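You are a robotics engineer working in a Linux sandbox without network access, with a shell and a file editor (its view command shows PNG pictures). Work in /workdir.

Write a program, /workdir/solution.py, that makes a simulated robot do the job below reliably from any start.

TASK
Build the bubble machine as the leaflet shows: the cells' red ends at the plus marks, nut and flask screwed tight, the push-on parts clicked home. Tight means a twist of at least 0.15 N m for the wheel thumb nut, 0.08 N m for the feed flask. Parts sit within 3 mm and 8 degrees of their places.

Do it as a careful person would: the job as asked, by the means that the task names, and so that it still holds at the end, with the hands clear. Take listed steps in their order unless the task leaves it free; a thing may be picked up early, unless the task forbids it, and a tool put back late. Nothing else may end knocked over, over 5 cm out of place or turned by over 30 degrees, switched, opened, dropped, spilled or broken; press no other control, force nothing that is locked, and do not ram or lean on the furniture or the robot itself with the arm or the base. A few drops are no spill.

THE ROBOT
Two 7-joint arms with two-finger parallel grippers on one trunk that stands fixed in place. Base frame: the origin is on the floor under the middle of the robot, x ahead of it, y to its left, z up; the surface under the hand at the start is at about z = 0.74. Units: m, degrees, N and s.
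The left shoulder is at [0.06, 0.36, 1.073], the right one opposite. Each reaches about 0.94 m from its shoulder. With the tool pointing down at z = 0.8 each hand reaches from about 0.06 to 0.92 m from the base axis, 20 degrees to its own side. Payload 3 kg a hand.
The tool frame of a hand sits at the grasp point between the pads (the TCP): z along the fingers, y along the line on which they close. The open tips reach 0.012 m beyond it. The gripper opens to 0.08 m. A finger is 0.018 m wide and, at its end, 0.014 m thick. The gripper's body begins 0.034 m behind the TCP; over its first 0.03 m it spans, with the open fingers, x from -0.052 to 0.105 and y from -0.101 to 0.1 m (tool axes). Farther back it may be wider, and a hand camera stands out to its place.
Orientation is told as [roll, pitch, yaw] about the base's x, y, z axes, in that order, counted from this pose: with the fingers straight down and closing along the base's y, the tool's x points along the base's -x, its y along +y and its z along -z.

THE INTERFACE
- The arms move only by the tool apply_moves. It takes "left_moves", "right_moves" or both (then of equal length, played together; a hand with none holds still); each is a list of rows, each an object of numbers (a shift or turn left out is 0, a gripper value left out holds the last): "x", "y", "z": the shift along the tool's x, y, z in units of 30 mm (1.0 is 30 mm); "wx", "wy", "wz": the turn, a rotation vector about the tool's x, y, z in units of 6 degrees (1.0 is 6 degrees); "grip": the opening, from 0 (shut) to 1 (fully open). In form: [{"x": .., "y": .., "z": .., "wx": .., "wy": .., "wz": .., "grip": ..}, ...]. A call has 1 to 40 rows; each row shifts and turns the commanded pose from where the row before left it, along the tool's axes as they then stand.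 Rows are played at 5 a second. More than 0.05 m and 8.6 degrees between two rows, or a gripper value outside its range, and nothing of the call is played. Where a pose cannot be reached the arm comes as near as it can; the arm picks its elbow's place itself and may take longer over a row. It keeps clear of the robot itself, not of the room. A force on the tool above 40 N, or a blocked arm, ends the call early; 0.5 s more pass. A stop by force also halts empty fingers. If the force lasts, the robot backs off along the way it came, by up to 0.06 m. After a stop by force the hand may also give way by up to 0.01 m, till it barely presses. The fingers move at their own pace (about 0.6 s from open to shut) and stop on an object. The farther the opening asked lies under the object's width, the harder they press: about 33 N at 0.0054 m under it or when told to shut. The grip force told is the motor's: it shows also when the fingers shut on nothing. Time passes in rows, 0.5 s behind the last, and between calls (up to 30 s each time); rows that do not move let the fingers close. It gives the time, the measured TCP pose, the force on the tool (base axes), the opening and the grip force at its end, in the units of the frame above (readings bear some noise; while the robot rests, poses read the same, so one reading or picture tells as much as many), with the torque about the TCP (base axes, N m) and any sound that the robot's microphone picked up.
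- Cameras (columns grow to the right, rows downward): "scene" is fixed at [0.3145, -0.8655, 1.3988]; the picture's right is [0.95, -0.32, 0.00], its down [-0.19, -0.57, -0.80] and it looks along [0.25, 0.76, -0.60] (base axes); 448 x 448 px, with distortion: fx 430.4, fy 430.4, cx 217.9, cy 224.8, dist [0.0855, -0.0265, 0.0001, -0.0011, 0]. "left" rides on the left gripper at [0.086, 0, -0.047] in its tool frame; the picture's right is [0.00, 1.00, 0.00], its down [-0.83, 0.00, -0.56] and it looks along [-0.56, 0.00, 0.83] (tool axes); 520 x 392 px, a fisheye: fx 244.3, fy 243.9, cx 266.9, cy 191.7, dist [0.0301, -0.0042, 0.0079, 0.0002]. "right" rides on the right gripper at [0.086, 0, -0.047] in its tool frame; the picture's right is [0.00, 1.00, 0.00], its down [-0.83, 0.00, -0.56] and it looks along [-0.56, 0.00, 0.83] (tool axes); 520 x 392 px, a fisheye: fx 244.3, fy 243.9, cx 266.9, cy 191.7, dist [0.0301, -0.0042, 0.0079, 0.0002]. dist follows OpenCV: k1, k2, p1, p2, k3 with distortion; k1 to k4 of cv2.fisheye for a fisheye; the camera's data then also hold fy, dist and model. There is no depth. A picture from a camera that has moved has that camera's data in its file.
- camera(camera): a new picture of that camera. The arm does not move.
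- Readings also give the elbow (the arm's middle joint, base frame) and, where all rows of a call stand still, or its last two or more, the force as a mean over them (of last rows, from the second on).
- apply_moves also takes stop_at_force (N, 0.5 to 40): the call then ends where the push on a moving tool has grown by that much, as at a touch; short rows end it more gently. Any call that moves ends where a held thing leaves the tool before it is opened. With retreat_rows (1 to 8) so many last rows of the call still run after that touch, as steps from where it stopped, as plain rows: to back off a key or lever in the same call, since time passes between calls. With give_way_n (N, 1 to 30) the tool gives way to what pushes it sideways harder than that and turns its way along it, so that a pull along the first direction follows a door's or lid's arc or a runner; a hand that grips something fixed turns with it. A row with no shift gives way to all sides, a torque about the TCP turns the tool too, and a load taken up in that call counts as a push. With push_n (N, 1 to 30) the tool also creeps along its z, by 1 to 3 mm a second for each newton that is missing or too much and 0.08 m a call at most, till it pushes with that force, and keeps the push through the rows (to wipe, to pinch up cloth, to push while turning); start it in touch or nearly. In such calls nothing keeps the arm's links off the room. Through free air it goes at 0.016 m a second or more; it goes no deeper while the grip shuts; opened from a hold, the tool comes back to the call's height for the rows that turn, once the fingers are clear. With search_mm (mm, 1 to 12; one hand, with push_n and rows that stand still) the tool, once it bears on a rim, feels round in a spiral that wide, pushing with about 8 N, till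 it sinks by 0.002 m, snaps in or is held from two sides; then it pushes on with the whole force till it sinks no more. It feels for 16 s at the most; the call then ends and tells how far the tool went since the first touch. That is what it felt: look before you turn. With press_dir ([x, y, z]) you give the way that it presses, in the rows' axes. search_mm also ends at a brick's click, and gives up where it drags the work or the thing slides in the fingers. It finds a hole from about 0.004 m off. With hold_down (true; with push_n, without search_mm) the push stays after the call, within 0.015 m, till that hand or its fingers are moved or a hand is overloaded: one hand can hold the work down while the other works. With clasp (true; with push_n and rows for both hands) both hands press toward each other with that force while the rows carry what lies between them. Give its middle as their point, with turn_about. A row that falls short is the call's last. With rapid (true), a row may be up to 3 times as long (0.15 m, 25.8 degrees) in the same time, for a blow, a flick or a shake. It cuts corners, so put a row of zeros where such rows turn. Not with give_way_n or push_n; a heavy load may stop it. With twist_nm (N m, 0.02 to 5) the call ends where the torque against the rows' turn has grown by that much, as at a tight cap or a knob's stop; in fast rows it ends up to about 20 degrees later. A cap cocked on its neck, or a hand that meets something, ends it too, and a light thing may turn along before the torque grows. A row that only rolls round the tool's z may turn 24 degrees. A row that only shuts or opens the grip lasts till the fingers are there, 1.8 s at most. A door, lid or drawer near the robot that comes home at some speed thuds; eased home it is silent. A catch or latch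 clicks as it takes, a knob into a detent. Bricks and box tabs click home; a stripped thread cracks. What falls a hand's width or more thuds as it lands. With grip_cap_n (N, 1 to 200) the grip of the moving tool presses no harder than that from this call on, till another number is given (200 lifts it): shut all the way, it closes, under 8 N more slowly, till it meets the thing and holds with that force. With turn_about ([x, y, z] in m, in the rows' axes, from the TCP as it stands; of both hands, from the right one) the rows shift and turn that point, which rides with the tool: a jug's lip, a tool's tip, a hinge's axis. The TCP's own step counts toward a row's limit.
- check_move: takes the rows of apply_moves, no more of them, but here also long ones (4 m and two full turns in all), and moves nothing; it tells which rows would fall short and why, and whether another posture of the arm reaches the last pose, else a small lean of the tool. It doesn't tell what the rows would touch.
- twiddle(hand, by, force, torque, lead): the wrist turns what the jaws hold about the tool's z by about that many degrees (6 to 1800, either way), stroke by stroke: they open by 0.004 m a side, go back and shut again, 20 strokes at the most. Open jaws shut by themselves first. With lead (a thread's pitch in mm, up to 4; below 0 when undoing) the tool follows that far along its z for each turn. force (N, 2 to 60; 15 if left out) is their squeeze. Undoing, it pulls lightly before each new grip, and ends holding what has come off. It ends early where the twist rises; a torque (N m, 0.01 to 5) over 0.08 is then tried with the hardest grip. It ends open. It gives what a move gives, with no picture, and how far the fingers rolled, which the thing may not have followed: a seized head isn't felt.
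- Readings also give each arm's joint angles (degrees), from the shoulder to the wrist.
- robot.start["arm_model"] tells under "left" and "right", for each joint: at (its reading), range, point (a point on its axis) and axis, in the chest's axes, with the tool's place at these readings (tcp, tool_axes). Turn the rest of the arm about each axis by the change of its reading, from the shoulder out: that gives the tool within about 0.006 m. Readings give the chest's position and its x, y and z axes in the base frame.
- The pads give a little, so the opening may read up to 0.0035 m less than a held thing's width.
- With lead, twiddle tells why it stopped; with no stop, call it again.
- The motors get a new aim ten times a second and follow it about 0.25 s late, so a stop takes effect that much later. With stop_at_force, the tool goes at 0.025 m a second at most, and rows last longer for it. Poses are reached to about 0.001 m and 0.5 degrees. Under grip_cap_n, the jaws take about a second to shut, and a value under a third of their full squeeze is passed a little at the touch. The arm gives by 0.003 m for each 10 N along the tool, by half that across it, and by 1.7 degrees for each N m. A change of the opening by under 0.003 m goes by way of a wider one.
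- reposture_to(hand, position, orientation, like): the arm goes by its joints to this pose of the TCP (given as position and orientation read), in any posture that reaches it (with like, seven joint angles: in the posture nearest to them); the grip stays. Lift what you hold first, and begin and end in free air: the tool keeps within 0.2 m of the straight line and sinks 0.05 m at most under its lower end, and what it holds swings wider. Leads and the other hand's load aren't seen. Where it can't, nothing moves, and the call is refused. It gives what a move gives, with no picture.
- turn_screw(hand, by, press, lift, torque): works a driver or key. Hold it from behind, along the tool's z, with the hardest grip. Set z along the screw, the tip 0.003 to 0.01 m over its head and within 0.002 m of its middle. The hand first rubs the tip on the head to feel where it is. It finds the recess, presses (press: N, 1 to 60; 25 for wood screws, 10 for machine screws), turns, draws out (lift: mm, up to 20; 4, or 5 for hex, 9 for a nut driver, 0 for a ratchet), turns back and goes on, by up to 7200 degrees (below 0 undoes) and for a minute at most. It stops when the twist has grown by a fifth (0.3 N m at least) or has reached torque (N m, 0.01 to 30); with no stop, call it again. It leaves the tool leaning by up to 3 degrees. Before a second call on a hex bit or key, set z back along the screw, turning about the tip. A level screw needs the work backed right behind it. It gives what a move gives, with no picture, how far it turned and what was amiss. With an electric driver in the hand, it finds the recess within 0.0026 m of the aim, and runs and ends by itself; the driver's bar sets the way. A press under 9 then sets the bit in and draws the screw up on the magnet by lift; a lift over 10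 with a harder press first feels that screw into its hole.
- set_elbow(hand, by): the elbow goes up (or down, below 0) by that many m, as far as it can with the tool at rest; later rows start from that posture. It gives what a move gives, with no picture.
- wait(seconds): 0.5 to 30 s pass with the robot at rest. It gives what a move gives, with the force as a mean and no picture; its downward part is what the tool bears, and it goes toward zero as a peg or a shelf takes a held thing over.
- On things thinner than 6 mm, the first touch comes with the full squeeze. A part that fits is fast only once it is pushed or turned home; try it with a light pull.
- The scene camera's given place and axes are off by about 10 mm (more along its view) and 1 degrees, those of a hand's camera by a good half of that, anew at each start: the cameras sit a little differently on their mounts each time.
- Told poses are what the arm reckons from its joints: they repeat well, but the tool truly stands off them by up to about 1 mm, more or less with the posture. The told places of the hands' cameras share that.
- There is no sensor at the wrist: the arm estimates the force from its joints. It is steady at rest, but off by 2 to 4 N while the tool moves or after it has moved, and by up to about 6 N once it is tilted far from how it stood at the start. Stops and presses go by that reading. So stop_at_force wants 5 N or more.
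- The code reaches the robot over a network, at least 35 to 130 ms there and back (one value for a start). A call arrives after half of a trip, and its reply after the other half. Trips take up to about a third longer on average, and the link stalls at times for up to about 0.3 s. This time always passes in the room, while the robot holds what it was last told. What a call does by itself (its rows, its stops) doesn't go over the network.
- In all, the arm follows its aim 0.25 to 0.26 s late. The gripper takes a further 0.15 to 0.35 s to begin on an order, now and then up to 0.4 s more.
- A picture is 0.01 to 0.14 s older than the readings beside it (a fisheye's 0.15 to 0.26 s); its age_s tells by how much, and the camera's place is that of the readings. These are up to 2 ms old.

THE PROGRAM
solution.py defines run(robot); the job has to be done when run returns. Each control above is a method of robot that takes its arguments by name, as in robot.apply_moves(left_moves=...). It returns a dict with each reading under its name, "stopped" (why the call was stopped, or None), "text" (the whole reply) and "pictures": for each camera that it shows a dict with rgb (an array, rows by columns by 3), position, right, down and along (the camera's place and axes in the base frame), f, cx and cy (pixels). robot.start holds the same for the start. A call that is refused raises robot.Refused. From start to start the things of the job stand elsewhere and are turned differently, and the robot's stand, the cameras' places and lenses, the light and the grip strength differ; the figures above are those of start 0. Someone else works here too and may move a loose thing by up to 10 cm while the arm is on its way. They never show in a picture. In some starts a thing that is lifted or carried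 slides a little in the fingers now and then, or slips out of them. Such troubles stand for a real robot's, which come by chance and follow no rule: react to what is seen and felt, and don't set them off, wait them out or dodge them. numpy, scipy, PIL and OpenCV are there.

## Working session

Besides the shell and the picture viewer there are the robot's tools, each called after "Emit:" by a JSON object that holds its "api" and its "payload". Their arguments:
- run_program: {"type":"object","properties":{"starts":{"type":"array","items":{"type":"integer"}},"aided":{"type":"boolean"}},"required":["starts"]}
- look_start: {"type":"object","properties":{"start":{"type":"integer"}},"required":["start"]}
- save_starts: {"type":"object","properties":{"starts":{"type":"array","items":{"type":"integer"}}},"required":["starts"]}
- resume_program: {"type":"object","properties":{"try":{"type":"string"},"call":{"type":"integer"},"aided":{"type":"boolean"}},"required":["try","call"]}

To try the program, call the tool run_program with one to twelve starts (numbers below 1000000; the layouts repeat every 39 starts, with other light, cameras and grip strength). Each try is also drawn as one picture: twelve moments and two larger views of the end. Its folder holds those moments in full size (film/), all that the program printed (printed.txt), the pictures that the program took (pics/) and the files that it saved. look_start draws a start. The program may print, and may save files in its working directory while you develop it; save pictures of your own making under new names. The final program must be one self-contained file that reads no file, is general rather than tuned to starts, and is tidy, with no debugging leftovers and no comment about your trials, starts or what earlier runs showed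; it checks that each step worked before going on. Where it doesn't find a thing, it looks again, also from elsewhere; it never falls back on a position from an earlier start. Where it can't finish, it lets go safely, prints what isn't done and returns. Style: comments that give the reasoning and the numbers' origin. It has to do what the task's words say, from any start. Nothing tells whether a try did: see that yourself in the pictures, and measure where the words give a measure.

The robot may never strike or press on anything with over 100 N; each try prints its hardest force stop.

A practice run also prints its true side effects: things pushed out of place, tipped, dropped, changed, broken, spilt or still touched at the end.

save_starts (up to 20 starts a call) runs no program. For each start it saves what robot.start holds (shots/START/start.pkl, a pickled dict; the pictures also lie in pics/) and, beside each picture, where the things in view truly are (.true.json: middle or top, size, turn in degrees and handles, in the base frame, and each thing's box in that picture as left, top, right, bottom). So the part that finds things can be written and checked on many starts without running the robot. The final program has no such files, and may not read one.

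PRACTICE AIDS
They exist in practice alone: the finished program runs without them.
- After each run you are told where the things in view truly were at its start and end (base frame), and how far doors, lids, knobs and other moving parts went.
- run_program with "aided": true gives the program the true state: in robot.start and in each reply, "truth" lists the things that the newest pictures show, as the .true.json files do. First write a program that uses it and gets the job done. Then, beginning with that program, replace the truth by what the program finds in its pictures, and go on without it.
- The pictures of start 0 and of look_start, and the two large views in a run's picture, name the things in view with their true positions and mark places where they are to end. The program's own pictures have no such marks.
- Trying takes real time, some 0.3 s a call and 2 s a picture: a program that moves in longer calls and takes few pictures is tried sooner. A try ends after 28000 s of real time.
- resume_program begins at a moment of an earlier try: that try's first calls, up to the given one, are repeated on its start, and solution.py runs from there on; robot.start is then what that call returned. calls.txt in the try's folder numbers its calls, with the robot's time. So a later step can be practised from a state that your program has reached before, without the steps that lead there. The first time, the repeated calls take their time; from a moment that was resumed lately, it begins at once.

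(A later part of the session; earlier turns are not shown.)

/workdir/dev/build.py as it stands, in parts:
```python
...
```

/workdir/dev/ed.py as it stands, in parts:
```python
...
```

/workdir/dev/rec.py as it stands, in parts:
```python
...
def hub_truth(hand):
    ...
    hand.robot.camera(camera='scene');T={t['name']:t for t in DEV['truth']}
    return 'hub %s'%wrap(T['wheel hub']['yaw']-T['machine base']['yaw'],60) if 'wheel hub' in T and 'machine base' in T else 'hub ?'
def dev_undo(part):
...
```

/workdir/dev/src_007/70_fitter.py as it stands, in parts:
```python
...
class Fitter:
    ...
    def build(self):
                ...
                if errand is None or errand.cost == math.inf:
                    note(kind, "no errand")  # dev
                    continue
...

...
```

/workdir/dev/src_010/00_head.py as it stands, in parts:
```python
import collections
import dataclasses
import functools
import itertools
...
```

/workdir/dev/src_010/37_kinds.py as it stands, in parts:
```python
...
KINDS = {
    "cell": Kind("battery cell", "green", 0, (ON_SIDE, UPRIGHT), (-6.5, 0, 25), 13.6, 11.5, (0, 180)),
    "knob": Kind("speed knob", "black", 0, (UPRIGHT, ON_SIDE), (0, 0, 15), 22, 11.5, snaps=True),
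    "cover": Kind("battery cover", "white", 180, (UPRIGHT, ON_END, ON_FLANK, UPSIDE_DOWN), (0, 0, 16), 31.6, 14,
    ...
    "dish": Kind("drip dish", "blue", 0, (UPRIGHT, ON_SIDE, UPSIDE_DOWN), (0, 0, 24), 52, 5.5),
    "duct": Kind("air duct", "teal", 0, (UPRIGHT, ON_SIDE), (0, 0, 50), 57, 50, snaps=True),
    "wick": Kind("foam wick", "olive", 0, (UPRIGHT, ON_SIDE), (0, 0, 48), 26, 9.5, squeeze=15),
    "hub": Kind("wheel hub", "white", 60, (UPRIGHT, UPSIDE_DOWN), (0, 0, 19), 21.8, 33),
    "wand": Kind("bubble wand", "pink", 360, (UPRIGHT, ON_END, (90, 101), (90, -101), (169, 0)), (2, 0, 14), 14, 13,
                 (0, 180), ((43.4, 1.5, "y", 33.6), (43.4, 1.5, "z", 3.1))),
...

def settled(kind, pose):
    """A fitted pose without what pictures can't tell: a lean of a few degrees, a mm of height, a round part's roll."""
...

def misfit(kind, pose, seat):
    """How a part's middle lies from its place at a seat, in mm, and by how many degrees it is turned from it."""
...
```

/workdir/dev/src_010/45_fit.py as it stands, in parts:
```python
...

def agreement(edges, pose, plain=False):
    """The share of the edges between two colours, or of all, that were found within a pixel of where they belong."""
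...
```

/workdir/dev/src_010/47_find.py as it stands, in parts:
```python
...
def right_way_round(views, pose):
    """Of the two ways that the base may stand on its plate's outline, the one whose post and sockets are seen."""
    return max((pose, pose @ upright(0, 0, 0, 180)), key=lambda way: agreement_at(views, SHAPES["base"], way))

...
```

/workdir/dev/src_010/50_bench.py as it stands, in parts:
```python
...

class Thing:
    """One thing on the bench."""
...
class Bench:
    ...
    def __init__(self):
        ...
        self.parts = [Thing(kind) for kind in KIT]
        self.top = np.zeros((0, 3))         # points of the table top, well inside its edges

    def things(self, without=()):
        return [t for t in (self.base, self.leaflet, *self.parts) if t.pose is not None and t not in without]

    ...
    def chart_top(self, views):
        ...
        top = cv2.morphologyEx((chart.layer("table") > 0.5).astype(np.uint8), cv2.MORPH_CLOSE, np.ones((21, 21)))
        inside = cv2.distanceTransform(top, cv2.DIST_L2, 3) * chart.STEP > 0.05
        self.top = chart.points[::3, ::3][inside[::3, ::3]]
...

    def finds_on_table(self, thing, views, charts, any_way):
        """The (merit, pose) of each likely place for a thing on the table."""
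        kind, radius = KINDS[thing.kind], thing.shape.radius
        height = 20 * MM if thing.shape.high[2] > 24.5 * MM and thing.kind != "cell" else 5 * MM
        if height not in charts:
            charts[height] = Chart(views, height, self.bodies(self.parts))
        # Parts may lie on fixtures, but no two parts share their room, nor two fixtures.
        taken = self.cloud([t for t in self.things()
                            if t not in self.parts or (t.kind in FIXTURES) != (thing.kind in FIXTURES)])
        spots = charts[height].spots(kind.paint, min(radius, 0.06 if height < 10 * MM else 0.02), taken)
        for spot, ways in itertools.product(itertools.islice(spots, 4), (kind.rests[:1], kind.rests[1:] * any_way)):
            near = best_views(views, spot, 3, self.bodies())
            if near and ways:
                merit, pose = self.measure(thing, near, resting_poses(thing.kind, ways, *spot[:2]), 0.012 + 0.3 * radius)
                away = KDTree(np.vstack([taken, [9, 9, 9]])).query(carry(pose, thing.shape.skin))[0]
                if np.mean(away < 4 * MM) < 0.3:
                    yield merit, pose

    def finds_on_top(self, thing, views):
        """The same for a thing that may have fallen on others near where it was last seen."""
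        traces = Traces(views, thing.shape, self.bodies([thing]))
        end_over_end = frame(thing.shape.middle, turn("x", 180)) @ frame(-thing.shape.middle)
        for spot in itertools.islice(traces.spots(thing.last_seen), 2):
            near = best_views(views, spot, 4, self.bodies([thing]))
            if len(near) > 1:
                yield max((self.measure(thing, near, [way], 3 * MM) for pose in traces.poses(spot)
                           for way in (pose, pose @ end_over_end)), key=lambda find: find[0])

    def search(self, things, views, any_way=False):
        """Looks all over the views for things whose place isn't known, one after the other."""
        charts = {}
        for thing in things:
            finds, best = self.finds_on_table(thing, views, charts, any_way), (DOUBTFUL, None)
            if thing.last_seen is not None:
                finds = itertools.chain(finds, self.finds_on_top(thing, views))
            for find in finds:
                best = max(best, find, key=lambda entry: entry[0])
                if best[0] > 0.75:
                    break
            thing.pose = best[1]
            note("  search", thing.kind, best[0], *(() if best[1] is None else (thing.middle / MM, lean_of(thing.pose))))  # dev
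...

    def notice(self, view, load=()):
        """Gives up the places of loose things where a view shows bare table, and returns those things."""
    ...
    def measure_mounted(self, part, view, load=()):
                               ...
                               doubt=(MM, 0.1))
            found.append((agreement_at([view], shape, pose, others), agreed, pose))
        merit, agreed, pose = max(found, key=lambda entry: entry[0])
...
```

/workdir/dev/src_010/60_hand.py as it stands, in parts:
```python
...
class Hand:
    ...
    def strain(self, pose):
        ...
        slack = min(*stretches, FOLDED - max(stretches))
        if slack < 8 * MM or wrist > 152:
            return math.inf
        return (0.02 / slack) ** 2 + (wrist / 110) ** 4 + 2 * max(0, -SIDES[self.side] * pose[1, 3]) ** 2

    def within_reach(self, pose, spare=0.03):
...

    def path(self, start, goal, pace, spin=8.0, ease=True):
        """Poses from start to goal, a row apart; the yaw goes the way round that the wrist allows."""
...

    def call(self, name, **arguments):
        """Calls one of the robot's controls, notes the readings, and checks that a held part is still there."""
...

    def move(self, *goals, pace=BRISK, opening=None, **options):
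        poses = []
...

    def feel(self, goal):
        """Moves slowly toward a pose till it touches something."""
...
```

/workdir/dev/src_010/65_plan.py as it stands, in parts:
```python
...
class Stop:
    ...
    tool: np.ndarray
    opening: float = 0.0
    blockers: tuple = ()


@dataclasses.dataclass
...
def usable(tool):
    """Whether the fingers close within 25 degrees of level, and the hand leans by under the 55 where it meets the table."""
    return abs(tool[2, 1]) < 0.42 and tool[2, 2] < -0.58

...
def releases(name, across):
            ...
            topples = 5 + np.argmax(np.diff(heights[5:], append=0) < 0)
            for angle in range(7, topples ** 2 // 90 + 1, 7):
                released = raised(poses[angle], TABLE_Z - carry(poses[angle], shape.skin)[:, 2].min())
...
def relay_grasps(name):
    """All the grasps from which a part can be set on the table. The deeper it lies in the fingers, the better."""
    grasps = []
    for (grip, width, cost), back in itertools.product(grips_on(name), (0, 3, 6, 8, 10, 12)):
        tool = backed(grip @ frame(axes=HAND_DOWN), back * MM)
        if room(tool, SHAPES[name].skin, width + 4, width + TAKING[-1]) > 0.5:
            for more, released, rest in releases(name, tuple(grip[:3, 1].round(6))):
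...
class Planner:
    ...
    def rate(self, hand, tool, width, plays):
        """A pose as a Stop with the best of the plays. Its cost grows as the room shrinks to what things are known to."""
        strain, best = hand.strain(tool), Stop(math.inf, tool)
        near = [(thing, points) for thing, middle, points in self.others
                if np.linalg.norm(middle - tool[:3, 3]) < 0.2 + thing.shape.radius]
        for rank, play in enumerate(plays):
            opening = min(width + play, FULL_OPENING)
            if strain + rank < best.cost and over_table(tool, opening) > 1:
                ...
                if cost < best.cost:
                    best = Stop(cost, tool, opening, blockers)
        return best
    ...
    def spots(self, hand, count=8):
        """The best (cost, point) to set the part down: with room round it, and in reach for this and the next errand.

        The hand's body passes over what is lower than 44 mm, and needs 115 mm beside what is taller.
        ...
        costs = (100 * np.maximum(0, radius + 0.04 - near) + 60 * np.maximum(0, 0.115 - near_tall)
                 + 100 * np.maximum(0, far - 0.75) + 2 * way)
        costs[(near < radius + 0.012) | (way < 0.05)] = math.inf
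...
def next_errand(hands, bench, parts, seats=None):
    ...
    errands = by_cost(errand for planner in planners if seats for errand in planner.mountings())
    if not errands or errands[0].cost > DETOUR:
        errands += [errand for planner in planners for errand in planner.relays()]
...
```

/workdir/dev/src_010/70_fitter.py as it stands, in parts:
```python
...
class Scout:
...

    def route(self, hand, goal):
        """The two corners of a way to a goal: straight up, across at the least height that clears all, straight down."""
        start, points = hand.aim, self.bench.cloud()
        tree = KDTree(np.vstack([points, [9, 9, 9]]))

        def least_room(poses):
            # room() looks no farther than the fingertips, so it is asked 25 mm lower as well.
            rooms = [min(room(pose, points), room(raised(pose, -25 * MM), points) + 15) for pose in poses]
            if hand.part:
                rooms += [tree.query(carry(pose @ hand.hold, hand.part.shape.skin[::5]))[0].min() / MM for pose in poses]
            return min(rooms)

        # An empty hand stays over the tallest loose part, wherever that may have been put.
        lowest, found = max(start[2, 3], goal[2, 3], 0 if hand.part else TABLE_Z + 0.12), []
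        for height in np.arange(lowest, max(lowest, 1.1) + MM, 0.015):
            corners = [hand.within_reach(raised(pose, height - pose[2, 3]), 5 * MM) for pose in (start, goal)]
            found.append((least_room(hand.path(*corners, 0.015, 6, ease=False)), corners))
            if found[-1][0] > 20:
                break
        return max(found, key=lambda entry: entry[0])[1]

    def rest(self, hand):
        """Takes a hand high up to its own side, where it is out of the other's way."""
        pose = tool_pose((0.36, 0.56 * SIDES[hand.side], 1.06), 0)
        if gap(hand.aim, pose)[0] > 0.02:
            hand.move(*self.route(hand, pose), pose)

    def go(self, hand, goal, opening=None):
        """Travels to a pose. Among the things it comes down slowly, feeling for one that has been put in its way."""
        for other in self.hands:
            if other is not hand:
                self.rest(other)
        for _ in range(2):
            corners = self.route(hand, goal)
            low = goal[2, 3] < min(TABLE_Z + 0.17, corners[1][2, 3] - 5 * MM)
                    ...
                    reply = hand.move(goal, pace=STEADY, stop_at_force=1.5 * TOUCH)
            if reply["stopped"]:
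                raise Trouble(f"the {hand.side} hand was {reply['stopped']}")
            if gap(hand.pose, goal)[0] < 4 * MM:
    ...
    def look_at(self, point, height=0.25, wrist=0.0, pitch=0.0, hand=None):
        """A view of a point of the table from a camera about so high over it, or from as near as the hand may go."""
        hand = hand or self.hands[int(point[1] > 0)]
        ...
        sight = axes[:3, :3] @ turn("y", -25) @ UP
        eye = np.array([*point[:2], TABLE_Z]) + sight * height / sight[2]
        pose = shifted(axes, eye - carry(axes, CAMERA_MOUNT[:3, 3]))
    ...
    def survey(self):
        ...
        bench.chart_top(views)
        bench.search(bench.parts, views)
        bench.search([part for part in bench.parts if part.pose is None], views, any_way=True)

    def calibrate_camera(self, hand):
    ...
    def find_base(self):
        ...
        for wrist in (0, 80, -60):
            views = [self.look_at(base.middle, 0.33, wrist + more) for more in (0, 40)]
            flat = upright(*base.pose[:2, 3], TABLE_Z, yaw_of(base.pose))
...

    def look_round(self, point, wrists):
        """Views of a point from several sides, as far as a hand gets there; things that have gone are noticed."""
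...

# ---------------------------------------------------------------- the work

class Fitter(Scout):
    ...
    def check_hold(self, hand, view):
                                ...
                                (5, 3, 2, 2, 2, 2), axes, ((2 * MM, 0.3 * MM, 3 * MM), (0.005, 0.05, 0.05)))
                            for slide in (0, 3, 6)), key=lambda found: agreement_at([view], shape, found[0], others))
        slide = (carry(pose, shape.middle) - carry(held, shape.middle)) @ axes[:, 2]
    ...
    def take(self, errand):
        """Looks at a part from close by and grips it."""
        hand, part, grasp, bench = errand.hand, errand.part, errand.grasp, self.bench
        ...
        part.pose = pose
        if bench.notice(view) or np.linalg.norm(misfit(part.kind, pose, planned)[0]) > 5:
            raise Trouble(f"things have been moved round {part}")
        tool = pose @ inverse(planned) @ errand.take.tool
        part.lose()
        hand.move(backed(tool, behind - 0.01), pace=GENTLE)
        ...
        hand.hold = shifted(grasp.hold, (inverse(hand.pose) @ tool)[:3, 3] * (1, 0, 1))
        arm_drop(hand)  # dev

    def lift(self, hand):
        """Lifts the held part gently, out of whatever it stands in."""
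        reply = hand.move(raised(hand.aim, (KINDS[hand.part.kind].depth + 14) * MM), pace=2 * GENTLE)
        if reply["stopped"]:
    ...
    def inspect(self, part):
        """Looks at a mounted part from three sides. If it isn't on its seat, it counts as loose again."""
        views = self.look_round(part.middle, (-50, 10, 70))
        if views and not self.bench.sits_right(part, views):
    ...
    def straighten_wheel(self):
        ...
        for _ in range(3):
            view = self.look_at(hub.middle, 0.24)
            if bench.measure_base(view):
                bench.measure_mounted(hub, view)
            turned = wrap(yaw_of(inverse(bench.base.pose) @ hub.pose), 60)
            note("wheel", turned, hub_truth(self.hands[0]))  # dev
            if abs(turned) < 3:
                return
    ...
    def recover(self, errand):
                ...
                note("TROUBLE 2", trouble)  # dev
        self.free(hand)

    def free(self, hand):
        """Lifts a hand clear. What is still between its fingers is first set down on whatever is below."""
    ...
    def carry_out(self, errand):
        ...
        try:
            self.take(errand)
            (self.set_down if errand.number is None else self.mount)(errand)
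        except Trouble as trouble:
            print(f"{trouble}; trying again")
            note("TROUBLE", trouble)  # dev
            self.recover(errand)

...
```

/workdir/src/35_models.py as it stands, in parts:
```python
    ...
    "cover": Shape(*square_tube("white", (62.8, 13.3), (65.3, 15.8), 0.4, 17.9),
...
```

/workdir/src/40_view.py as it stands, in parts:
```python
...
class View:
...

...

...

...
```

```bash
cd /workdir/dev && python - <<'E'
from ed import *
# ---- kinds
sub('37_kinds','"knob": Kind("speed knob", "black", 0, (UPRIGHT, ON_SIDE), (0, 0, 15)','"knob": Kind("speed knob", "black", 0, (UPRIGHT, ON_SIDE, UPSIDE_DOWN), (0, 0, 15)')
sub('37_kinds','"duct": Kind("air duct", "teal", 0, (UPRIGHT, ON_SIDE),','"duct": Kind("air duct", "teal", 0, (UPRIGHT, ON_SIDE, UPSIDE_DOWN),')
sub('35_models','Shape(lathe("black", [(0, 0), (10.5, 0), (10.5, 11.3), (11, 11.8), (11, 16.4), (9.6, 18), (0, 18)])),','''Shape(lathe("black", [(0, 11.5), (3.5, 11.5), (3.5, 0), (10.5, 0), (10.5, 11.3), (11, 11.8), (11, 16.4),
                                  (9.6, 18), (0, 18)])),''')
between('37_kinds','def settled','def misfit','''def end_over_end(kind, pose):
    """A pose turned over about the part's middle."""
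    middle = SHAPES[kind].middle
    return pose @ frame(middle, turn("x", 180)) @ frame(-middle)


def settled(kind, pose):
    """A fitted pose without what pictures can't tell: a lean of a few degrees, a mm of height, a round part's roll."""
    if kind == "wick" and lean_of(pose) > 96:       # both of its ends are alike
        pose = end_over_end(kind, pose)
    lean, shape = lean_of(pose), SHAPES[kind]
    middle, bearing = carry(pose, shape.middle), math.degrees(math.atan2(pose[1, 2], pose[0, 2]))
    if lean < 6:
        level = frame(middle, turn("z", yaw_of(pose))) @ frame(-shape.middle)
        return level if level[2, 3] > TABLE_Z + 2.5 * MM else upright(*level[:2, 3], TABLE_Z, yaw_of(pose))
    if kind == "cell" and abs(lean - 90) < 3 and middle[2] < TABLE_Z + 16 * MM:
        level = resting(kind, ON_SIDE, *middle[:2], bearing)
        return raised(level, RACK_TOP * MM if middle[2] - level[2, 3] > RACK_TOP / 2 * MM else 0)
    if not KINDS[kind].repeat:
        pose = frame(middle, turn("z", bearing) @ turn("y", lean)) @ frame(-shape.middle)
    return raised(pose, max(0, TABLE_Z - carry(pose, shape.crease_points)[:, 2].min()))


''')
# ---- fit
between('45_fit','def agreement(edges',None,'''def hits(edges, pose, plain=False):
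    """For the edges between two colours, or for all: whether each was found within a pixel of where it belongs."""
    return np.concatenate([((abs(e.misses(pose)) < 1) & (e.trust > 0.15))[~e.plain | plain] for e in edges])


def agreement(edges, pose):
    """The share of the edges between two colours that were found."""
    found = hits(edges, pose)
    return float(found.sum() / max(len(found), 20))


def evidence(views, shape, pose, others=()):
    """How much the views speak for a pose as against others of the same shape, with all its edges.

    Two in three true edges are found, and one in five false ones, so an edge counts by how far it is from between.
    """
    edges = [Edges(view, shape, pose, others) for view in views]
    for edge in edges:
        edge.search(pose, 2)
    return float((hits(edges, pose, plain=True) - 0.42).sum())
''')
sub('47_find','key=lambda way: agreement_at(views','key=lambda way: evidence(views')
sub('70_fitter','key=lambda found: agreement_at([view]','key=lambda found: evidence([view]')
sub('50_bench','found.append((agreement_at([view], shape, pose, others), agreed, pose))','found.append((evidence([view], shape, pose, others), agreed, pose))')
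# ---- bench
sub('50_bench','''        self.top = np.zeros((0, 3))         # points of the table top, well inside its edges
''','''        self.top = np.zeros((0, 3))         # points of the table top,
        self.inside = np.zeros(0)           # and how far each is from its edges
        self.failures = []                  # the tool's poses at which something went wrong
''')
between('50_bench','        inside = cv2.distanceTransform(top','    def finds_on_table','''        inside = cv2.distanceTransform(top, cv2.DIST_L2, 3)[::3, ::3] * chart.STEP
        self.top, self.inside = chart.points[::3, ::3][inside > 0.05], inside[inside > 0.05]

    def measure(self, thing, views, poses, span, may_lean=False):
        """The best (merit, pose) for a loose thing near some poses; the merit joins its outline and its edges."""
        shape, others = thing.shape, self.bodies([thing])
        score, pose = match(views, shape, poses, span, others)
        if score < 0.25:
            return 0.0, pose
        # The hub's pins hardly show in its outline.
        pose, agreed = max((fit(views, shape, pose @ upright(0, 0, 0, yaw), FLAT, others)
                            for yaw in range(0, 60 if thing.kind == "hub" else 1, 10)),
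                           key=lambda found: thing.kind == "hub" and evidence(views, shape, found[0], others))
        if len(views) > 1 and (may_lean or lean_of(pose) > 0.01 or thing.kind == "flask"):
            # It may lie on the rack, lean on its edge or stand in the stand, which takes two views to tell.
            pose, agreed = fit(views, shape, pose, ALL_SIX, others, (5, 3, 2, 2, 2), doubt=(0.01, 0.2))
        return math.sqrt(score * agreed), settled(thing.kind, pose)

''')
between('50_bench','    def finds_on_table','    def notice','''    def finds_on_table(self, thing, views, charts, any_way):
        """The (merit, pose) of each likely place for a thing on the table, or near where it was last seen."""
        kind, radius = KINDS[thing.kind], thing.shape.radius
        height = 20 * MM if thing.shape.high[2] > 24.5 * MM and thing.kind != "cell" else 5 * MM
        if height not in charts:
            area = () if thing.last_seen is None else (thing.last_seen[:2], 0.3)
            charts[height] = Chart(views, height, self.bodies(self.parts), *area)
        # Parts may lie on fixtures, but no two parts share their room, nor two fixtures.
        taken = self.cloud([t for t in self.things()
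                            if t not in self.parts or (t.kind in FIXTURES) != (thing.kind in FIXTURES)])
        spots = charts[height].spots(kind.paint, min(radius, 0.06 if height < 10 * MM else 0.02), taken)
        spots = itertools.islice((spot for spot in spots if spot[0] < 1.05), 4)     # no hand reaches farther out
        for spot, ways in itertools.product(spots, (kind.rests[:1], kind.rests[1:] * any_way)):
            near = best_views(views, spot, 3, self.bodies())
            if near and ways:
                merit, pose = self.measure(thing, near, resting_poses(thing.kind, ways, *spot[:2]), 0.012 + 0.3 * radius)
                away = KDTree(np.vstack([taken, [9, 9, 9]])).query(carry(pose, thing.shape.skin))[0]
                if np.mean(away < 4 * MM) < 0.3:
                    yield merit, pose

    def finds_on_top(self, thing, views):
        """The same for a thing that may have fallen on others near where it was last seen."""
        traces = Traces(views, thing.shape, self.bodies([thing]))
        for spot in itertools.islice(traces.spots(thing.last_seen), 2):
            near = best_views(views, spot, 4, self.bodies([thing]))
            if len(near) > 1:
                yield max((self.measure(thing, near, [pose], 3 * MM) for pose in traces.poses(spot)),
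                          key=lambda find: find[0])

    def search(self, things, views, any_way=False):
        """Looks all over the views for things whose place isn't known, one after the other."""
        charts = {}
        for thing in things:
            finds, best = self.finds_on_table(thing, views, charts, any_way), (DOUBTFUL, None)
            if thing.last_seen is not None:
                finds = itertools.chain(finds, self.finds_on_top(thing, views))
            for find in finds:
                best = max(best, find, key=lambda entry: entry[0])
                if best[0] > 0.75:
                    break
            thing.pose = best[1]
            note("  search", thing.kind, best[0], *(() if best[1] is None else (thing.middle / MM, lean_of(thing.pose))))  # dev
            if best[1] is not None and (best[0] < SURE or any_way):
                thing.lose()

    def identify(self, thing, views):
        """Works out from close views how a thing lies where it was last seen: on the table, on a seat or on others."""
        spot, others, kind = thing.last_seen, self.bodies([thing]), thing.kind
        free = list(Traces(views, thing.shape, others).poses(spot, 4))
        starts = [[way] for pose in free for way in (pose, end_over_end(kind, pose))]
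        if spot[2] < TABLE_Z + thing.shape.radius + 0.01:
            starts += [resting_poses(kind, [way], *spot[:2]) for way in KINDS[kind].rests]
        step = self.open_step()
        if step and step[0] == kind:
            starts += [[pose @ upright(0, 0, 0, yaw) for yaw in range(0, KINDS[kind].repeat % 180 or 1, 12)]
                       for pose in (step[1].pose @ seat for seat in step[2].values())
                       if np.linalg.norm(carry(pose, thing.shape.middle) - spot) < 0.025]
        finds = [self.measure(thing, views, poses, 6 * MM, may_lean=True) for poses in starts]
        # Many parts have the same outline either way up, and then their inner edges decide.
        finds += [self.measure(thing, views, [end_over_end(kind, max(finds, key=lambda find: find[0])[1])], 2 * MM, True)]
        finds = [(evidence(views, thing.shape, pose, others), merit, pose) for merit, pose in finds if merit > SURE]
        dev_finds(self, thing, views, finds)  # dev
        thing.pose = max(finds, key=lambda find: find[0])[2] if finds else None

''')
# ---- hand
sub('60_hand','''        if slack < 8 * MM or wrist > 152:
            return math.inf
        return (0.02 / slack) ** 2 + (wrist / 110) ** 4 + 2 * max(0, -SIDES[self.side] * pose[1, 3]) ** 2
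''','''        # Far over on the other side it would meet the other arm, even with that at rest.
        across = max(0, *(-SIDES[self.side] * carry(pose, np.array([(0, 0, 0), WRIST]))[:, 1]))
        if slack < 8 * MM or wrist > 152 or across > 0.34:
            return math.inf
        return (0.02 / slack) ** 2 + (wrist / 110) ** 4 + (across / 0.22) ** 4
''')
between('60_hand','    def path(self','    def call(','''    def path(self, line, pace, spin=8.0, ease=True):
        """Poses a row apart along a line of poses; the yaw goes the way round that the wrist allows."""
        values = np.array([[*pose[:3, 3], self.easy_yaw(pose[:3, 3]) + self.wrist_turn(pose), *split_turn(pose[:3, :3])[1]]
                           for pose in line])
        changes = np.diff(values, axis=0)
        small = np.array([gap(a, b)[1] < 12 for a, b in itertools.pairwise(line)])
        changes[small, 3] = wrap(changes[small, 3])
        values[1:] = values[0] + np.cumsum(changes, axis=0)
        angles = abs(changes[:, 3]) + np.degrees(np.linalg.norm(changes[:, 4:], axis=1))
        marks = np.r_[0, np.cumsum(np.maximum(np.linalg.norm(changes[:, :3], axis=1) / pace, angles / spin))]
        count = max(1, math.ceil(marks[-1]))
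        steps = np.ones(count) if count < 3 or not ease else np.r_[0.5, np.ones(count - 1), 0.6, 0.25]
        rows = np.transpose([np.interp(np.cumsum(steps) / steps.sum() * marks[-1], marks, column) for column in values.T])
        return [frame(v[:3], turn("z", v[3]) @ Rotation.from_rotvec(v[4:]).as_matrix() @ HAND_DOWN) for v in rows]

''')
between('60_hand','    def move(self','    def feel','''    def move(self, *legs, pace=BRISK, opening=None, **options):
        """Moves along legs, each a pose or a line of poses, and eases off at the end of each."""
        poses = [self.aim]
        for leg in legs:
            poses += self.path([poses[-1], *np.reshape(leg, (-1, 4, 4))], pace)
        return self.play(poses[1:], opening, **options)

''')
# ---- plan
sub('65_plan','''    opening: float = 0.0
    blockers: tuple = ()
''','''    opening: float = 0.0
    room: float = 0.0               # mm
    blockers: tuple = ()
''')
sub('65_plan','''and the hand leans by under the 55 where it meets the table."""
    return abs(tool[2, 1]) < 0.42 and tool[2, 2] < -0.58''','''and the hand leans by no more than 62."""
    return abs(tool[2, 1]) < 0.42 and tool[2, 2] < -0.47''')
sub('65_plan','for angle in range(7, topples ** 2 // 90 + 1, 7):','for angle in range(topples ** 2 // 90, 3, -7):')
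sub('65_plan','''    grasps = []
    for (grip, width, cost), back in''','''    grasps, points = [], np.vstack([SHAPES[name].skin, SHAPES[name].crease_points])
    for (grip, width, cost), back in''')
sub('65_plan','''        if room(tool, SHAPES[name].skin, width + 4, width + TAKING[-1]) > 0.5:''','''        # The fingers must meet nothing wider, even if they go in 1.5 mm too far.
        if room(backed(tool, -1.5 * MM), points, width + 4, width + TAKING[-1]) > 0.5:''')
sub('65_plan','''        strain, best = hand.strain(tool), Stop(math.inf, tool)
''','''        strain, best = hand.strain(tool), Stop(math.inf, tool)
        # What has gone wrong once is tried another way, if there is one.
        strain += DETOUR / 2 * sum(off < 8 * MM and turned < 25 for off, turned in
                                   (gap(tool, failure) for failure in self.bench.failures))
''')
sub('65_plan','best = Stop(cost, tool, opening, blockers)','best = Stop(cost, tool, opening, free, blockers)')
sub('65_plan','''                 + 100 * np.maximum(0, far - 0.75) + 2 * way)''','''                 + 100 * np.maximum(0, far - 0.75) + 50 * np.maximum(0, 0.12 - self.bench.inside) + 2 * way)''')
sub('65_plan','''        """The best (cost, point) to set the part down: with room round it, and in reach for this and the next errand.
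''','''        """The best (cost, point) to set the part down: with room and table round it, in reach now and at its turn.
''')
sub('65_plan','    if not errands or errands[0].cost > DETOUR:','    if all(errand.take.cost > DETOUR for errand in errands):')
# ---- fitter
between('70_fitter','    def route(self','    def rest(','''    def route(self, hand, goal):
        """A line of poses from straight over the hand to straight over a goal that clears all things by 20 mm.

        A part is carried as low as that allows, so that it can't fall far. An empty hand stays over the tallest loose
        part, wherever that may have been put.
        """
        line, points = [hand.aim, *hand.path([hand.aim, goal], 0.015, 6, ease=False)], self.bench.cloud()
        tree, ends = KDTree(np.vstack([points, [9, 9, 9]])), [hand.aim[2, 3], goal[2, 3]]

        def at(pose, height):
            return hand.within_reach(raised(pose, height - pose[2, 3]), 5 * MM)

        def clear(pose):
            # room() looks no farther than the fingertips, so it is asked 25 mm lower as well.
            rooms = [room(pose, points), room(raised(pose, -25 * MM), points) + 15, over_table(pose, FULL_OPENING)]
            if hand.part:
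                skin = carry(pose @ hand.hold, hand.part.shape.skin[::3])
                rooms += [tree.query(skin)[0].min() / MM, (skin[:, 2].min() - TABLE_Z) / MM]
            return min(rooms) > 20

        heights = np.linspace(*np.maximum(ends, TABLE_Z + 0.12), len(line))
        if hand.part:
            heights = np.r_[ends[0], np.full(len(line) - 2, min(ends)), ends[1]]
        for i, pose in enumerate(line):
            while heights[i] < 1.1 and not clear(at(pose, heights[i])):
                heights[i] += 0.01
        # It goes up once and down once, by ramps of 45 degrees that begin a step early.
        heights = np.minimum(np.maximum.accumulate(heights), np.maximum.accumulate(heights[::-1])[::-1])
        apart = abs(np.subtract.outer(*[np.arange(len(line))] * 2)) * np.linalg.norm((goal - hand.aim)[:2, 3]) / len(line)
        heights = (heights - np.maximum(apart - 0.02, 0)).max(axis=1)
        return [at(pose, height) for pose, height in zip(line, heights)]

''')
sub('70_fitter','''            hand.move(*self.route(hand, pose), pose)''','''            line = self.route(hand, pose)
            hand.move(line[0], line, pose)''')
between('70_fitter','            corners = self.route(hand, goal)','            if reply["stopped"]:\n                raise Trouble(f"the {hand.side} hand was','''            line = self.route(hand, goal)
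            low = goal[2, 3] < min(TABLE_Z + 0.17, line[-1][2, 3] - 5 * MM)
            reply = hand.move(line[0], line, *([] if low else [goal]), pace=STEADY if hand.part else BRISK, opening=opening)
            if not reply["stopped"]:
                hand.raise_elbow()
                if low and gap(hand.pose, line[-1])[0] < 4 * MM:
                    reply = hand.move(goal, pace=STEADY, stop_at_force=1.5 * TOUCH)
''')
sub('70_fitter','''        """A view of a point of the table from a camera about so high over it, or from as near as the hand may go."""''','''        """A view of a point from a camera about so high over it, or from as near as the hand may go."""''')
sub('70_fitter','eye = np.array([*point[:2], TABLE_Z]) + sight','eye = np.array([*point, TABLE_Z][:3]) + sight')
sub('70_fitter','self.look_at(base.middle, 0.33, wrist + more)','self.look_at(base.middle[:2], 0.33, wrist + more)')
sub('70_fitter','self.look_at(hub.middle, 0.24)','self.look_at(hub.middle, 0.155)')
between('70_fitter','    def look_round','# ---------------------------------------------------------------- the work','''    def look_round(self, point, wrists, height=0.25, pitch=0.0):
        """Views of a point from several sides, as far as a hand gets there; things that have gone are noticed."""
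        views = []
        for wrist in wrists:
            try:
                views.append(self.look_at(point, height, wrist, pitch))
                self.bench.notice(views[-1])
            except Trouble as trouble:
                print(f"{trouble}; looking from elsewhere")
        return views

    def look_closely(self, point):
        """Views of a point from close by and all round."""
        return self.look_round(point, (-110, 0, 110), 0.13, -12)

    def find(self, part, needed):
        """Looks for a part round where it was last seen, and all over the table if it is needed now."""
        near, views = part.last_seen, []
        rounds = [] if near is None else [(near, [(near[:2], (-50, 70))]), (near, [(near[:2], (10, -110, 120))])]
        if needed:
            rounds += [(None, [((x, side * y), (wrist,)) for x, y, wrist in (
                (0.35, 0.15, 100), (0.35, 0.5, -30), (0.6, 0.58, 100), (0.85, 0.4, -30), (0.85, 0.1, 100), (0.6, 0.3, -30))])
                for side in (-1, 1)]
        for part.last_seen, lookouts in rounds:
            around = part.last_seen
            views += [view for point, wrists in lookouts for view in self.look_round(point, wrists)]
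            self.bench.search([part] if views else [], views, any_way=True)
            if part.last_seen is not around and (close := self.look_closely(part.last_seen)):
                self.bench.identify(part, close)
                views += close
            if part.pose is not None:
                return
        part.last_seen = None


''')
sub('70_fitter','''        if bench.notice(view) or np.linalg.norm(misfit(part.kind, pose, planned)[0]) > 5:
            raise Trouble(f"things have been moved round {part}")
''','''        off, turned = misfit(part.kind, pose, planned)
        if bench.notice(view) or np.linalg.norm(off) > min(5, errand.take.room) or turned > 8:
            return False
''')
sub('70_fitter','''        """Looks at a part from close by and grips it."""''','''        """Looks at a part from close by and grips it; or returns False, where things lie otherwise than planned."""''')
sub('70_fitter','''        tool = pose @ inverse(planned) @ errand.take.tool
''','''        alike = min(pose @ repeats(part.kind), key=lambda same: gap(same, planned)[1])
        tool = (alike if KINDS[part.kind].repeat else pose) @ inverse(planned) @ errand.take.tool
''')
sub('70_fitter','''        arm_drop(hand)  # dev
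''','''        arm_drop(hand)  # dev
        return True
''')
sub('70_fitter','''        try:
            self.take(errand)
            (self.set_down if errand.number is None else self.mount)(errand)
        except Trouble as trouble:
            print(f"{trouble}; trying again")
''','''        stop = errand.take
        try:
            if self.take(errand):
                stop = errand.leave
                (self.set_down if errand.number is None else self.mount)(errand)
        except Trouble as trouble:
            print(f"{trouble}; trying again")
            self.bench.failures.append(stop.tool)
''')
sub('70_fitter','views = self.look_round(part.middle, (-50, 10, 70))','views = self.look_closely(part.middle)')
sub('70_fitter','''            turned = wrap(yaw_of(inverse(bench.base.pose) @ hub.pose), 60)
''','''            # The strokes that screw the nut on turn the hub back the other way, by about 2 degrees in all.
            turned = wrap(yaw_of(inverse(bench.base.pose) @ hub.pose) + 2, 60)
''')
sub('70_fitter','if abs(turned) < 3:','if abs(turned) < 2:')
sub('70_fitter','''            self.free(hand)
            self.rest(hand)
''','''            with contextlib.suppress(Trouble, self.robot.Refused):
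                self.free(hand)
                self.rest(hand)
''')
sub('00_head','import collections\n','import collections\nimport contextlib\n')
E
grep -n "def wrap" -A3 ../src/10_geometry.py; python --version; grep -n "agreement_at\|\.path(" ../src/*
```

```text
71:def wrap(degrees, period=360.0):
72-    return (degrees + period / 2) % period - period / 2
73-
74-
Python 3.13.15
../src/60_hand.py:148:            poses += self.path([poses[-1], *np.reshape(leg, (-1, 4, 4))], pace)
../src/70_fitter.py:17:        line, points = [hand.aim, *hand.path([hand.aim, goal], 0.015, 6, ease=False)], self.bench.cloud()
```

```bash
cd /workdir/dev && python - <<'E'
from ed import *
sub('37_kinds','''    if kind == "wick" and lean_of(pose) > 96:       # both of its ends are alike
        pose = end_over_end(kind, pose)
    lean, shape = lean_of(pose), SHAPES[kind]
''','''    lean, shape = lean_of(pose), SHAPES[kind]
    if kind == "wick" and lean > 96:                # both of its ends are alike
        return settled(kind, end_over_end(kind, pose))
    if lean > 174:
        return end_over_end(kind, settled(kind, end_over_end(kind, pose)))
''')
between('50_bench','    def finds_on_table','    def notice','''    def finds_on_table(self, thing, views, chart, ways):
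        """The (merit, pose) of each likely place for a thing on the table, lying in any of some ways."""
        radius = thing.shape.radius
        # Parts may lie on fixtures, but no two parts share their room, nor two fixtures.
        taken = self.cloud([t for t in self.things()
                            if t not in self.parts or (t.kind in FIXTURES) != (thing.kind in FIXTURES)])
        spots = chart.spots(KINDS[thing.kind].paint, min(radius, 0.02 if thing.tall else 0.06), taken)
        for spot in itertools.islice((spot for spot in spots if spot[0] < 1.05), 4):    # no hand reaches farther out
            if near := best_views(views, spot, 3, self.bodies()):
                merit, pose = self.measure(thing, near, resting_poses(thing.kind, ways, *spot[:2]), 0.012 + 0.3 * radius)
                away = KDTree(np.vstack([taken, [9, 9, 9]])).query(carry(pose, thing.shape.skin))[0]
                if np.mean(away < 4 * MM) < 0.3:
                    yield merit, pose

    def finds_on_seats(self, thing, views, point, reach):
        """The same for a part that may have dropped into a seat of its own near a point."""
        kind, parent, seats = self.open_step() or (None, None, {})
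        for pose in (parent.pose @ seat for seat in seats.values() if kind == thing.kind):
            if np.linalg.norm((carry(pose, thing.shape.middle) - point)[:2]) < reach:
                turns = [pose @ upright(0, 0, 0, yaw) for yaw in range(0, KINDS[kind].repeat % 180 or 1, 12)]
                yield self.measure(thing, views, turns, 2 * MM, may_lean=True)

    def finds_on_top(self, thing, views, point):
        """The same for a thing that may have fallen on others near a point."""
        traces = Traces(views, thing.shape, self.bodies([thing]))
        for spot in itertools.islice(traces.spots(point), 2):
            if len(near := best_views(views, spot, 4, self.bodies([thing]))) > 1:
                yield from (self.measure(thing, near, [pose], 3 * MM) for pose in traces.poses(spot, 4))

    def search(self, views):
        """Looks all over the views for all the things as they are laid out. Doubtful finds are only noted."""
        charts = {tall: Chart(views, (20 if tall else 5) * MM, self.bodies(self.parts)) for tall in (False, True)}
        for count in (1, None):
            for thing in self.parts:
                if thing.pose is None:
                    ways = KINDS[thing.kind].rests[:count]
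                    merit, thing.pose = best_find(self.finds_on_table(thing, views, charts[thing.tall], ways), DOUBTFUL)
                    note("  search", thing.kind, merit, *(() if thing.pose is None else (thing.middle / MM, lean_of(thing.pose))))  # dev
                    if thing.pose is not None and (merit < SURE or count is None):
                        thing.lose()

    def locate(self, thing, views, near=None):
        """The likeliest point for a missing thing to be at, within 0.3 m of some point or anywhere; or None."""
        area = () if near is None else (near[:2], 0.3)
        chart = Chart(views, (20 if thing.tall else 5) * MM, self.bodies(self.parts), *area)
        finds = self.finds_on_table(thing, views, chart, KINDS[thing.kind].rests)
        if near is not None:
            finds = itertools.chain(finds, self.finds_on_seats(thing, views, near, 0.1), self.finds_on_top(thing, views, near))
        merit, pose = best_find(finds, 0.25)
        note("  locate", thing.kind, merit, *(() if pose is None else (carry(pose, thing.shape.middle) / MM, lean_of(pose))))  # dev
        return None if pose is None else carry(pose, thing.shape.middle)

    def identify(self, thing, views, spot):
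        """Works out from close views how a thing lies at a spot: on the table, in a seat or on other things."""
        others, kind = self.bodies([thing]), thing.kind
        starts = [[way] for pose in Traces(views, thing.shape, others).poses(spot, 4)
                  for way in (pose, end_over_end(kind, pose))]
        if spot[2] < TABLE_Z + thing.shape.radius + 0.01:
            starts += [resting_poses(kind, [way], *spot[:2]) for way in KINDS[kind].rests]
        finds = [*(self.measure(thing, views, poses, 8 * MM, may_lean=True) for poses in starts),
                 *self.finds_on_seats(thing, views, spot, 0.025)]
        # Many parts have the same outline either way up, and then their inner edges decide.
        turned_over = end_over_end(kind, max(finds, key=lambda find: find[0])[1])
        finds.append(self.measure(thing, views, [turned_over], 2 * MM, may_lean=True))
        dev_finds(self, thing, views, spot, finds)  # dev
        thing.pose = max((pose for merit, pose in finds if merit > SURE), default=None,
                         key=lambda pose: evidence(views, thing.shape, pose, others))

''')
sub('50_bench','''class Thing:''','''def best_find(finds, least):
    """The best of some (merit, pose) that is over a least merit, else a pose of None. A clear one ends the search."""
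    best = least, None
    for find in finds:
        best = max(best, find, key=lambda entry: entry[0])
        if best[0] > 0.75:
            break
    return best


class Thing:''')
sub('50_bench','''    @property
    def loose(self):''','''    @property
    def tall(self):
        """Whether it shows better 20 mm over the table than just over it."""
        return self.shape.high[2] > 24.5 * MM and self.kind != "cell"

    @property
    def loose(self):''')
sub('70_fitter','''        bench.search(bench.parts, views)
        bench.search([part for part in bench.parts if part.pose is None], views, any_way=True)
''','''        bench.search(views)
''')
between('70_fitter','    def find(self','# ---------------------------------------------------------------- the work','''    def find(self, part, needed):
        """Looks for a part round where it was last seen, and all over the table if it is needed now."""
        last, views = part.last_seen, []
        rounds = [] if last is None else [(last, [(last[:2], wrists)]) for wrists in ((-50, 70), (10, -110, 120))]
        if needed:
            tour = ((0.35, 0.15, 100), (0.35, 0.5, -30), (0.6, 0.58, 100), (0.85, 0.4, -30), (0.85, 0.1, 100), (0.6, 0.3, -30))
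            rounds += [(None, [((x, side * y), (wrist,)) for x, y, wrist in tour]) for side in (-1, 1)]
        for near, lookouts in rounds:
            views += [view for point, wrists in lookouts for view in self.look_round(point, wrists)]
            spot = self.bench.locate(part, views, near) if views else None
            if spot is not None and len(close := self.look_closely(spot)) > 1:
                self.bench.identify(part, close, spot)
                views += close
            if part.pose is not None:
                return
        part.last_seen = None


''')
sub('70_fitter','''        """Lifts the held part gently, out of whatever it stands in."""
        reply = hand.move(raised(hand.aim, (KINDS[hand.part.kind].depth + 14) * MM), pace=2 * GENTLE)''','''        """Lifts the held part gently, out of the rack, the stand or a socket."""
        reply = hand.move(raised(hand.aim, 25 * MM), pace=2 * GENTLE)''')
E
cat >> rec.py <<'E'
NAMES=dict(cell='battery cell',hub='wheel hub',wand='bubble wand')
def dev_truth(kind,point):
    ts=[t for t in DEV.get('truth',[]) if t['name']==KINDS[kind].name]
    t=min(ts,key=lambda t:np.linalg.norm(np.array(t['centre'])-point),default=None)
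    return None if t is None else dict(centre=np.array(t['centre']),tilt=t['tilt'],yaw=t['yaw'])
_look=Hand.look
def _look2(s):
    v=_look(s);v.n=Recorder.n;return v
Hand.look=_look2
def dev_state(bench): return [(t.kind,t.pose,t.last_seen,None if t.parent is None else t.parent.kind,t.number) for t in (bench.base,bench.leaflet,*bench.parts)]
def dev_dump(what,**kw):
    with open('state.pkl','ab') as f: _pk.dump((what,Recorder.n,kw),f)
def dev_finds(bench,thing,views,spot,finds):
    t=dev_truth(thing.kind,spot);O=bench.bodies([thing]);F=sorted(((evidence(views,thing.shape,p,O),m,p) for m,p in finds if m>.4),key=lambda f:-f[0])
    dev_dump('identify',state=dev_state(bench),index=bench.parts.index(thing),views=[v.n for v in views],spot=spot,truth=t,finds=finds)
    seen=[]
    for e,m,p in F:
        if all(np.dot(p[:3,2],q[:3,2])<.95 for q in seen) and len(seen)<3: seen.append(p);note('    find',thing.kind,e,m,carry(p,thing.shape.middle)/MM,lean_of(p))
    if t: note('    truth',t['centre']/MM,t['tilt'],t['yaw'])
_choose=Fitter.choose_errand
def _choose2(s,*a,**k):
    dev_dump('choose',state=dev_state(s.bench),top=(s.bench.top,s.bench.inside) if not DEV.get('top') else None,failures=list(s.bench.failures));DEV['top']=1
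    return _choose(s,*a,**k)
Fitter.choose_errand=_choose2
E
cat > gym.py <<'E'
def _gym(self):
    bench,rng=self.bench,DEV['rng']
    for part in bench.parts:
        if part.pose is None: self.find(part,False)
    order=[p for p in bench.parts if p.loose and p.pose is not None];rng.shuffle(order)
    weight=dict(wand=.6,cell=.7,hub=.8);order.sort(key=lambda p:-rng.random()*weight.get(p.kind,1))
    for part in order:
        if self.hands[0].readings['clock']>DEV['until']: break
        try: _event(self,part,rng)
        except Trouble as t:
            note('TROUBLE gym',t)
            for h in self.hands: h.part=None;self.free(h)
        if part.pose is None: part.last_seen=None
    before=bench.base.pose;bench.place(bench.base,shifted(before,np.array([rng.uniform(-.06,.06),rng.uniform(-.07,.07),0]))@upright(0,0,0,rng.uniform(-25,25)))
    self.find_base();note('BASE again',twist_of(inverse(before)@bench.base.pose)/MM)
def _event(self,part,rng):
    bench=self.bench
    for p in bench.parts:
        if p.pose is None and p.last_seen is not None: self.find(p,False)
    if part.pose is None: return
    P=Planner(self.hands,bench,part);hand=self.hands[int(part.middle[1]>0)];opts=[]
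    for g in relay_grasps(part.kind):
        if g.cost<12:
            st=P.best_stop(hand,part.pose,g,TAKING)
            if st.cost<5 and not st.blockers: opts.append((180-lean_of(st.tool)+rng.uniform(0,50),g,st))
    if not opts: return note('GYM no take',part.kind)
    _,g,st=max(opts,key=lambda o:o[0]);cloud=KDTree(bench.cloud([part]));spots=[p for c,p in P.spots(hand)];onbase=rng.random()<.25
    sign=np.sign((inverse(st.tool)[:3,2])[0]+1e-6)
    for _ in range(200):
        p=carry(bench.base.pose,np.array([rng.uniform(-.12,.09),rng.uniform(-.06,.06),.02])) if onbase else rng.choice(spots)
        tool=tool_pose(p,hand.easy_yaw(p)+rng.uniform(-90,90),rng.choice((-1,1))*rng.uniform(35,58))
        if np.sign(inverse(tool)[0,2])==sign: continue
        low=carry(tool@g.hold,part.shape.skin)[:,2].min();tool=raised(tool,p[2]+rng.uniform(.035,.07)-low);tool=shifted(tool,(p-carry(tool@g.hold,part.shape.middle))*(1,1,0))
        if P.rate(hand,tool,g.width,(14,)).cost<4 and cloud.query(carry(tool@g.hold,part.shape.skin))[0].min()>.015: break
    else: return note('GYM no drop',part.kind)
    note('GYM',part.kind,hand.side,180-lean_of(st.tool),g.width,'->',lean_of(tool@g.hold),'base' if onbase else 'table')
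    if not self.take(Errand(hand,part,g,st,Stop(0,tool))): return
    self.lift(hand);self.go(hand,tool);hand.part=None;hand.play([hand.aim],g.width+14);part.lose(carry(tool@g.hold,part.shape.middle));self.free(hand)
    for k in range(6):
        if part.pose is None: self.find(part,False)
        if part.pose is None: return note('RESULT',part.kind,'lost')
        dev_dump('gym',state=dev_state(bench),index=bench.parts.index(part),top=(bench.top,bench.inside),failures=list(bench.failures))
        seats=dict(enumerate(t.pose for t in bench.machine(part.kind) if t.kind==part.kind))
        e=next_errand(self.hands,bench,[part],None if part in bench.strays() else seats)
        if e is None: return note('RESULT',part.kind,'no errand',lean_of(part.pose),part.middle/MM)
        if e.number is not None:
            if k: self.look_at(part.middle,.15)
            t=dev_truth(part.kind,part.middle)
            return note('RESULT',part.kind,'ready',k,'truth',t and t['tilt'],t and (t['centre']-part.middle)/MM)
        self.carry_out(e)
    note('RESULT',part.kind,'gave up')
DEV.update(until=1500,salt=2)
Fitter.build=_gym
E
cd /workdir && python dev/build.py 99 rec.py gym.py && cat dev/p1.py | head -30 && cat dev/p2.py
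```

```text
from cal5 import *
import time,lib
g=globals();g['note']=lambda *a:None
def layout(run):
    f=f'lay_{run}.pkl'
    W=Bench();W.base.pose,W.leaflet.pose,W.top,P=pickle.load(open(f,'rb'))
    for p,q in zip(W.parts,P): p.pose=q
    return W
def hands():
    H=[Hand.__new__(Hand) for _ in 'rl'];H[0].side,H[1].side='right','left';return H
def do(W,e):
    if e.number is not None:
        e.part.parent=W.open_step()[1];e.part.number=e.number;W.place(e.part,e.end)
        return f'{e.part.kind}:{e.hand.side[0]}{e.take.cost:.0f}+{e.leave.cost:.0f}'
    m=carry(e.end,e.part.shape.middle);back=carry(e.grasp.hold,e.part.shape.middle)
    s=f'[{e.part.kind} {e.hand.side[0]}{e.take.cost:.0f}+{e.leave.cost:.0f} {e.part.middle[:2].round(2)}>{m[:2].round(2)} {180-lean_of(e.take.tool):.0f}>{180-lean_of(e.leave.tool):.0f} w{e.grasp.width} {lean_of(e.grasp.released):.0f}>{lean_of(e.grasp.rest):.0f}]'
    e.part.pose=settled(e.part.kind,e.end@inverse(e.grasp.released)@e.grasp.rest);return s
def simulate(W):
    F=Fitter.__new__(Fitter);F.hands=hands();F.bench=W;out=[];t0=time.time();n=0
    while (step:=W.open_step()) and n<40:
        e=F.choose_errand(*step,foresee=step[0] in('gearbox','hub'));n+=1
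        if e is None: out.append(step[0].upper()+'!NONE');break
        out.append(do(W,e))
    print('%.0fs'%(time.time()-t0),*out)
if __name__=='__main__':
    for run in RUNS5:
        W=layout(run);print(run);simulate(W)
from p1 import *
print([p.kind for p in layout('005_start9').parts if p.pose is None])
for kind in sys.argv[1:] or KINDS:
    if kind in FIXTURES: continue
    t=time.time();n=len(relay_grasps(kind));print(kind,n,'%.1fs'%(time.time()-t))
    for way in KINDS[kind].rests[1:]:
        W=layout('005_start8');H=hands();p=W.named(kind)
        for q in W.parts:
            if q is not p: q.pose=None
        p.pose=resting(kind,way,.55,-.35,40);seats={0:[g for g in W.machine(kind) if g.kind==kind][0].pose};out=[];t=time.time()
        for i in range(4):
            e=next_errand(H,W,[p],seats)
            if e is None: out.append('NONE');break
            if e.number is not None: out.append('OK');break
            tcp=inverse(e.grasp.hold)[:3,3]/MM;s=do(W,e);out.append(s[:1]+s.split(' ')[1]+' '+s.split(']')[2]+' tcp%s]'%tcp.round(0))
        print('    ',way,'%.0fs'%(time.time()-t),*out)
```

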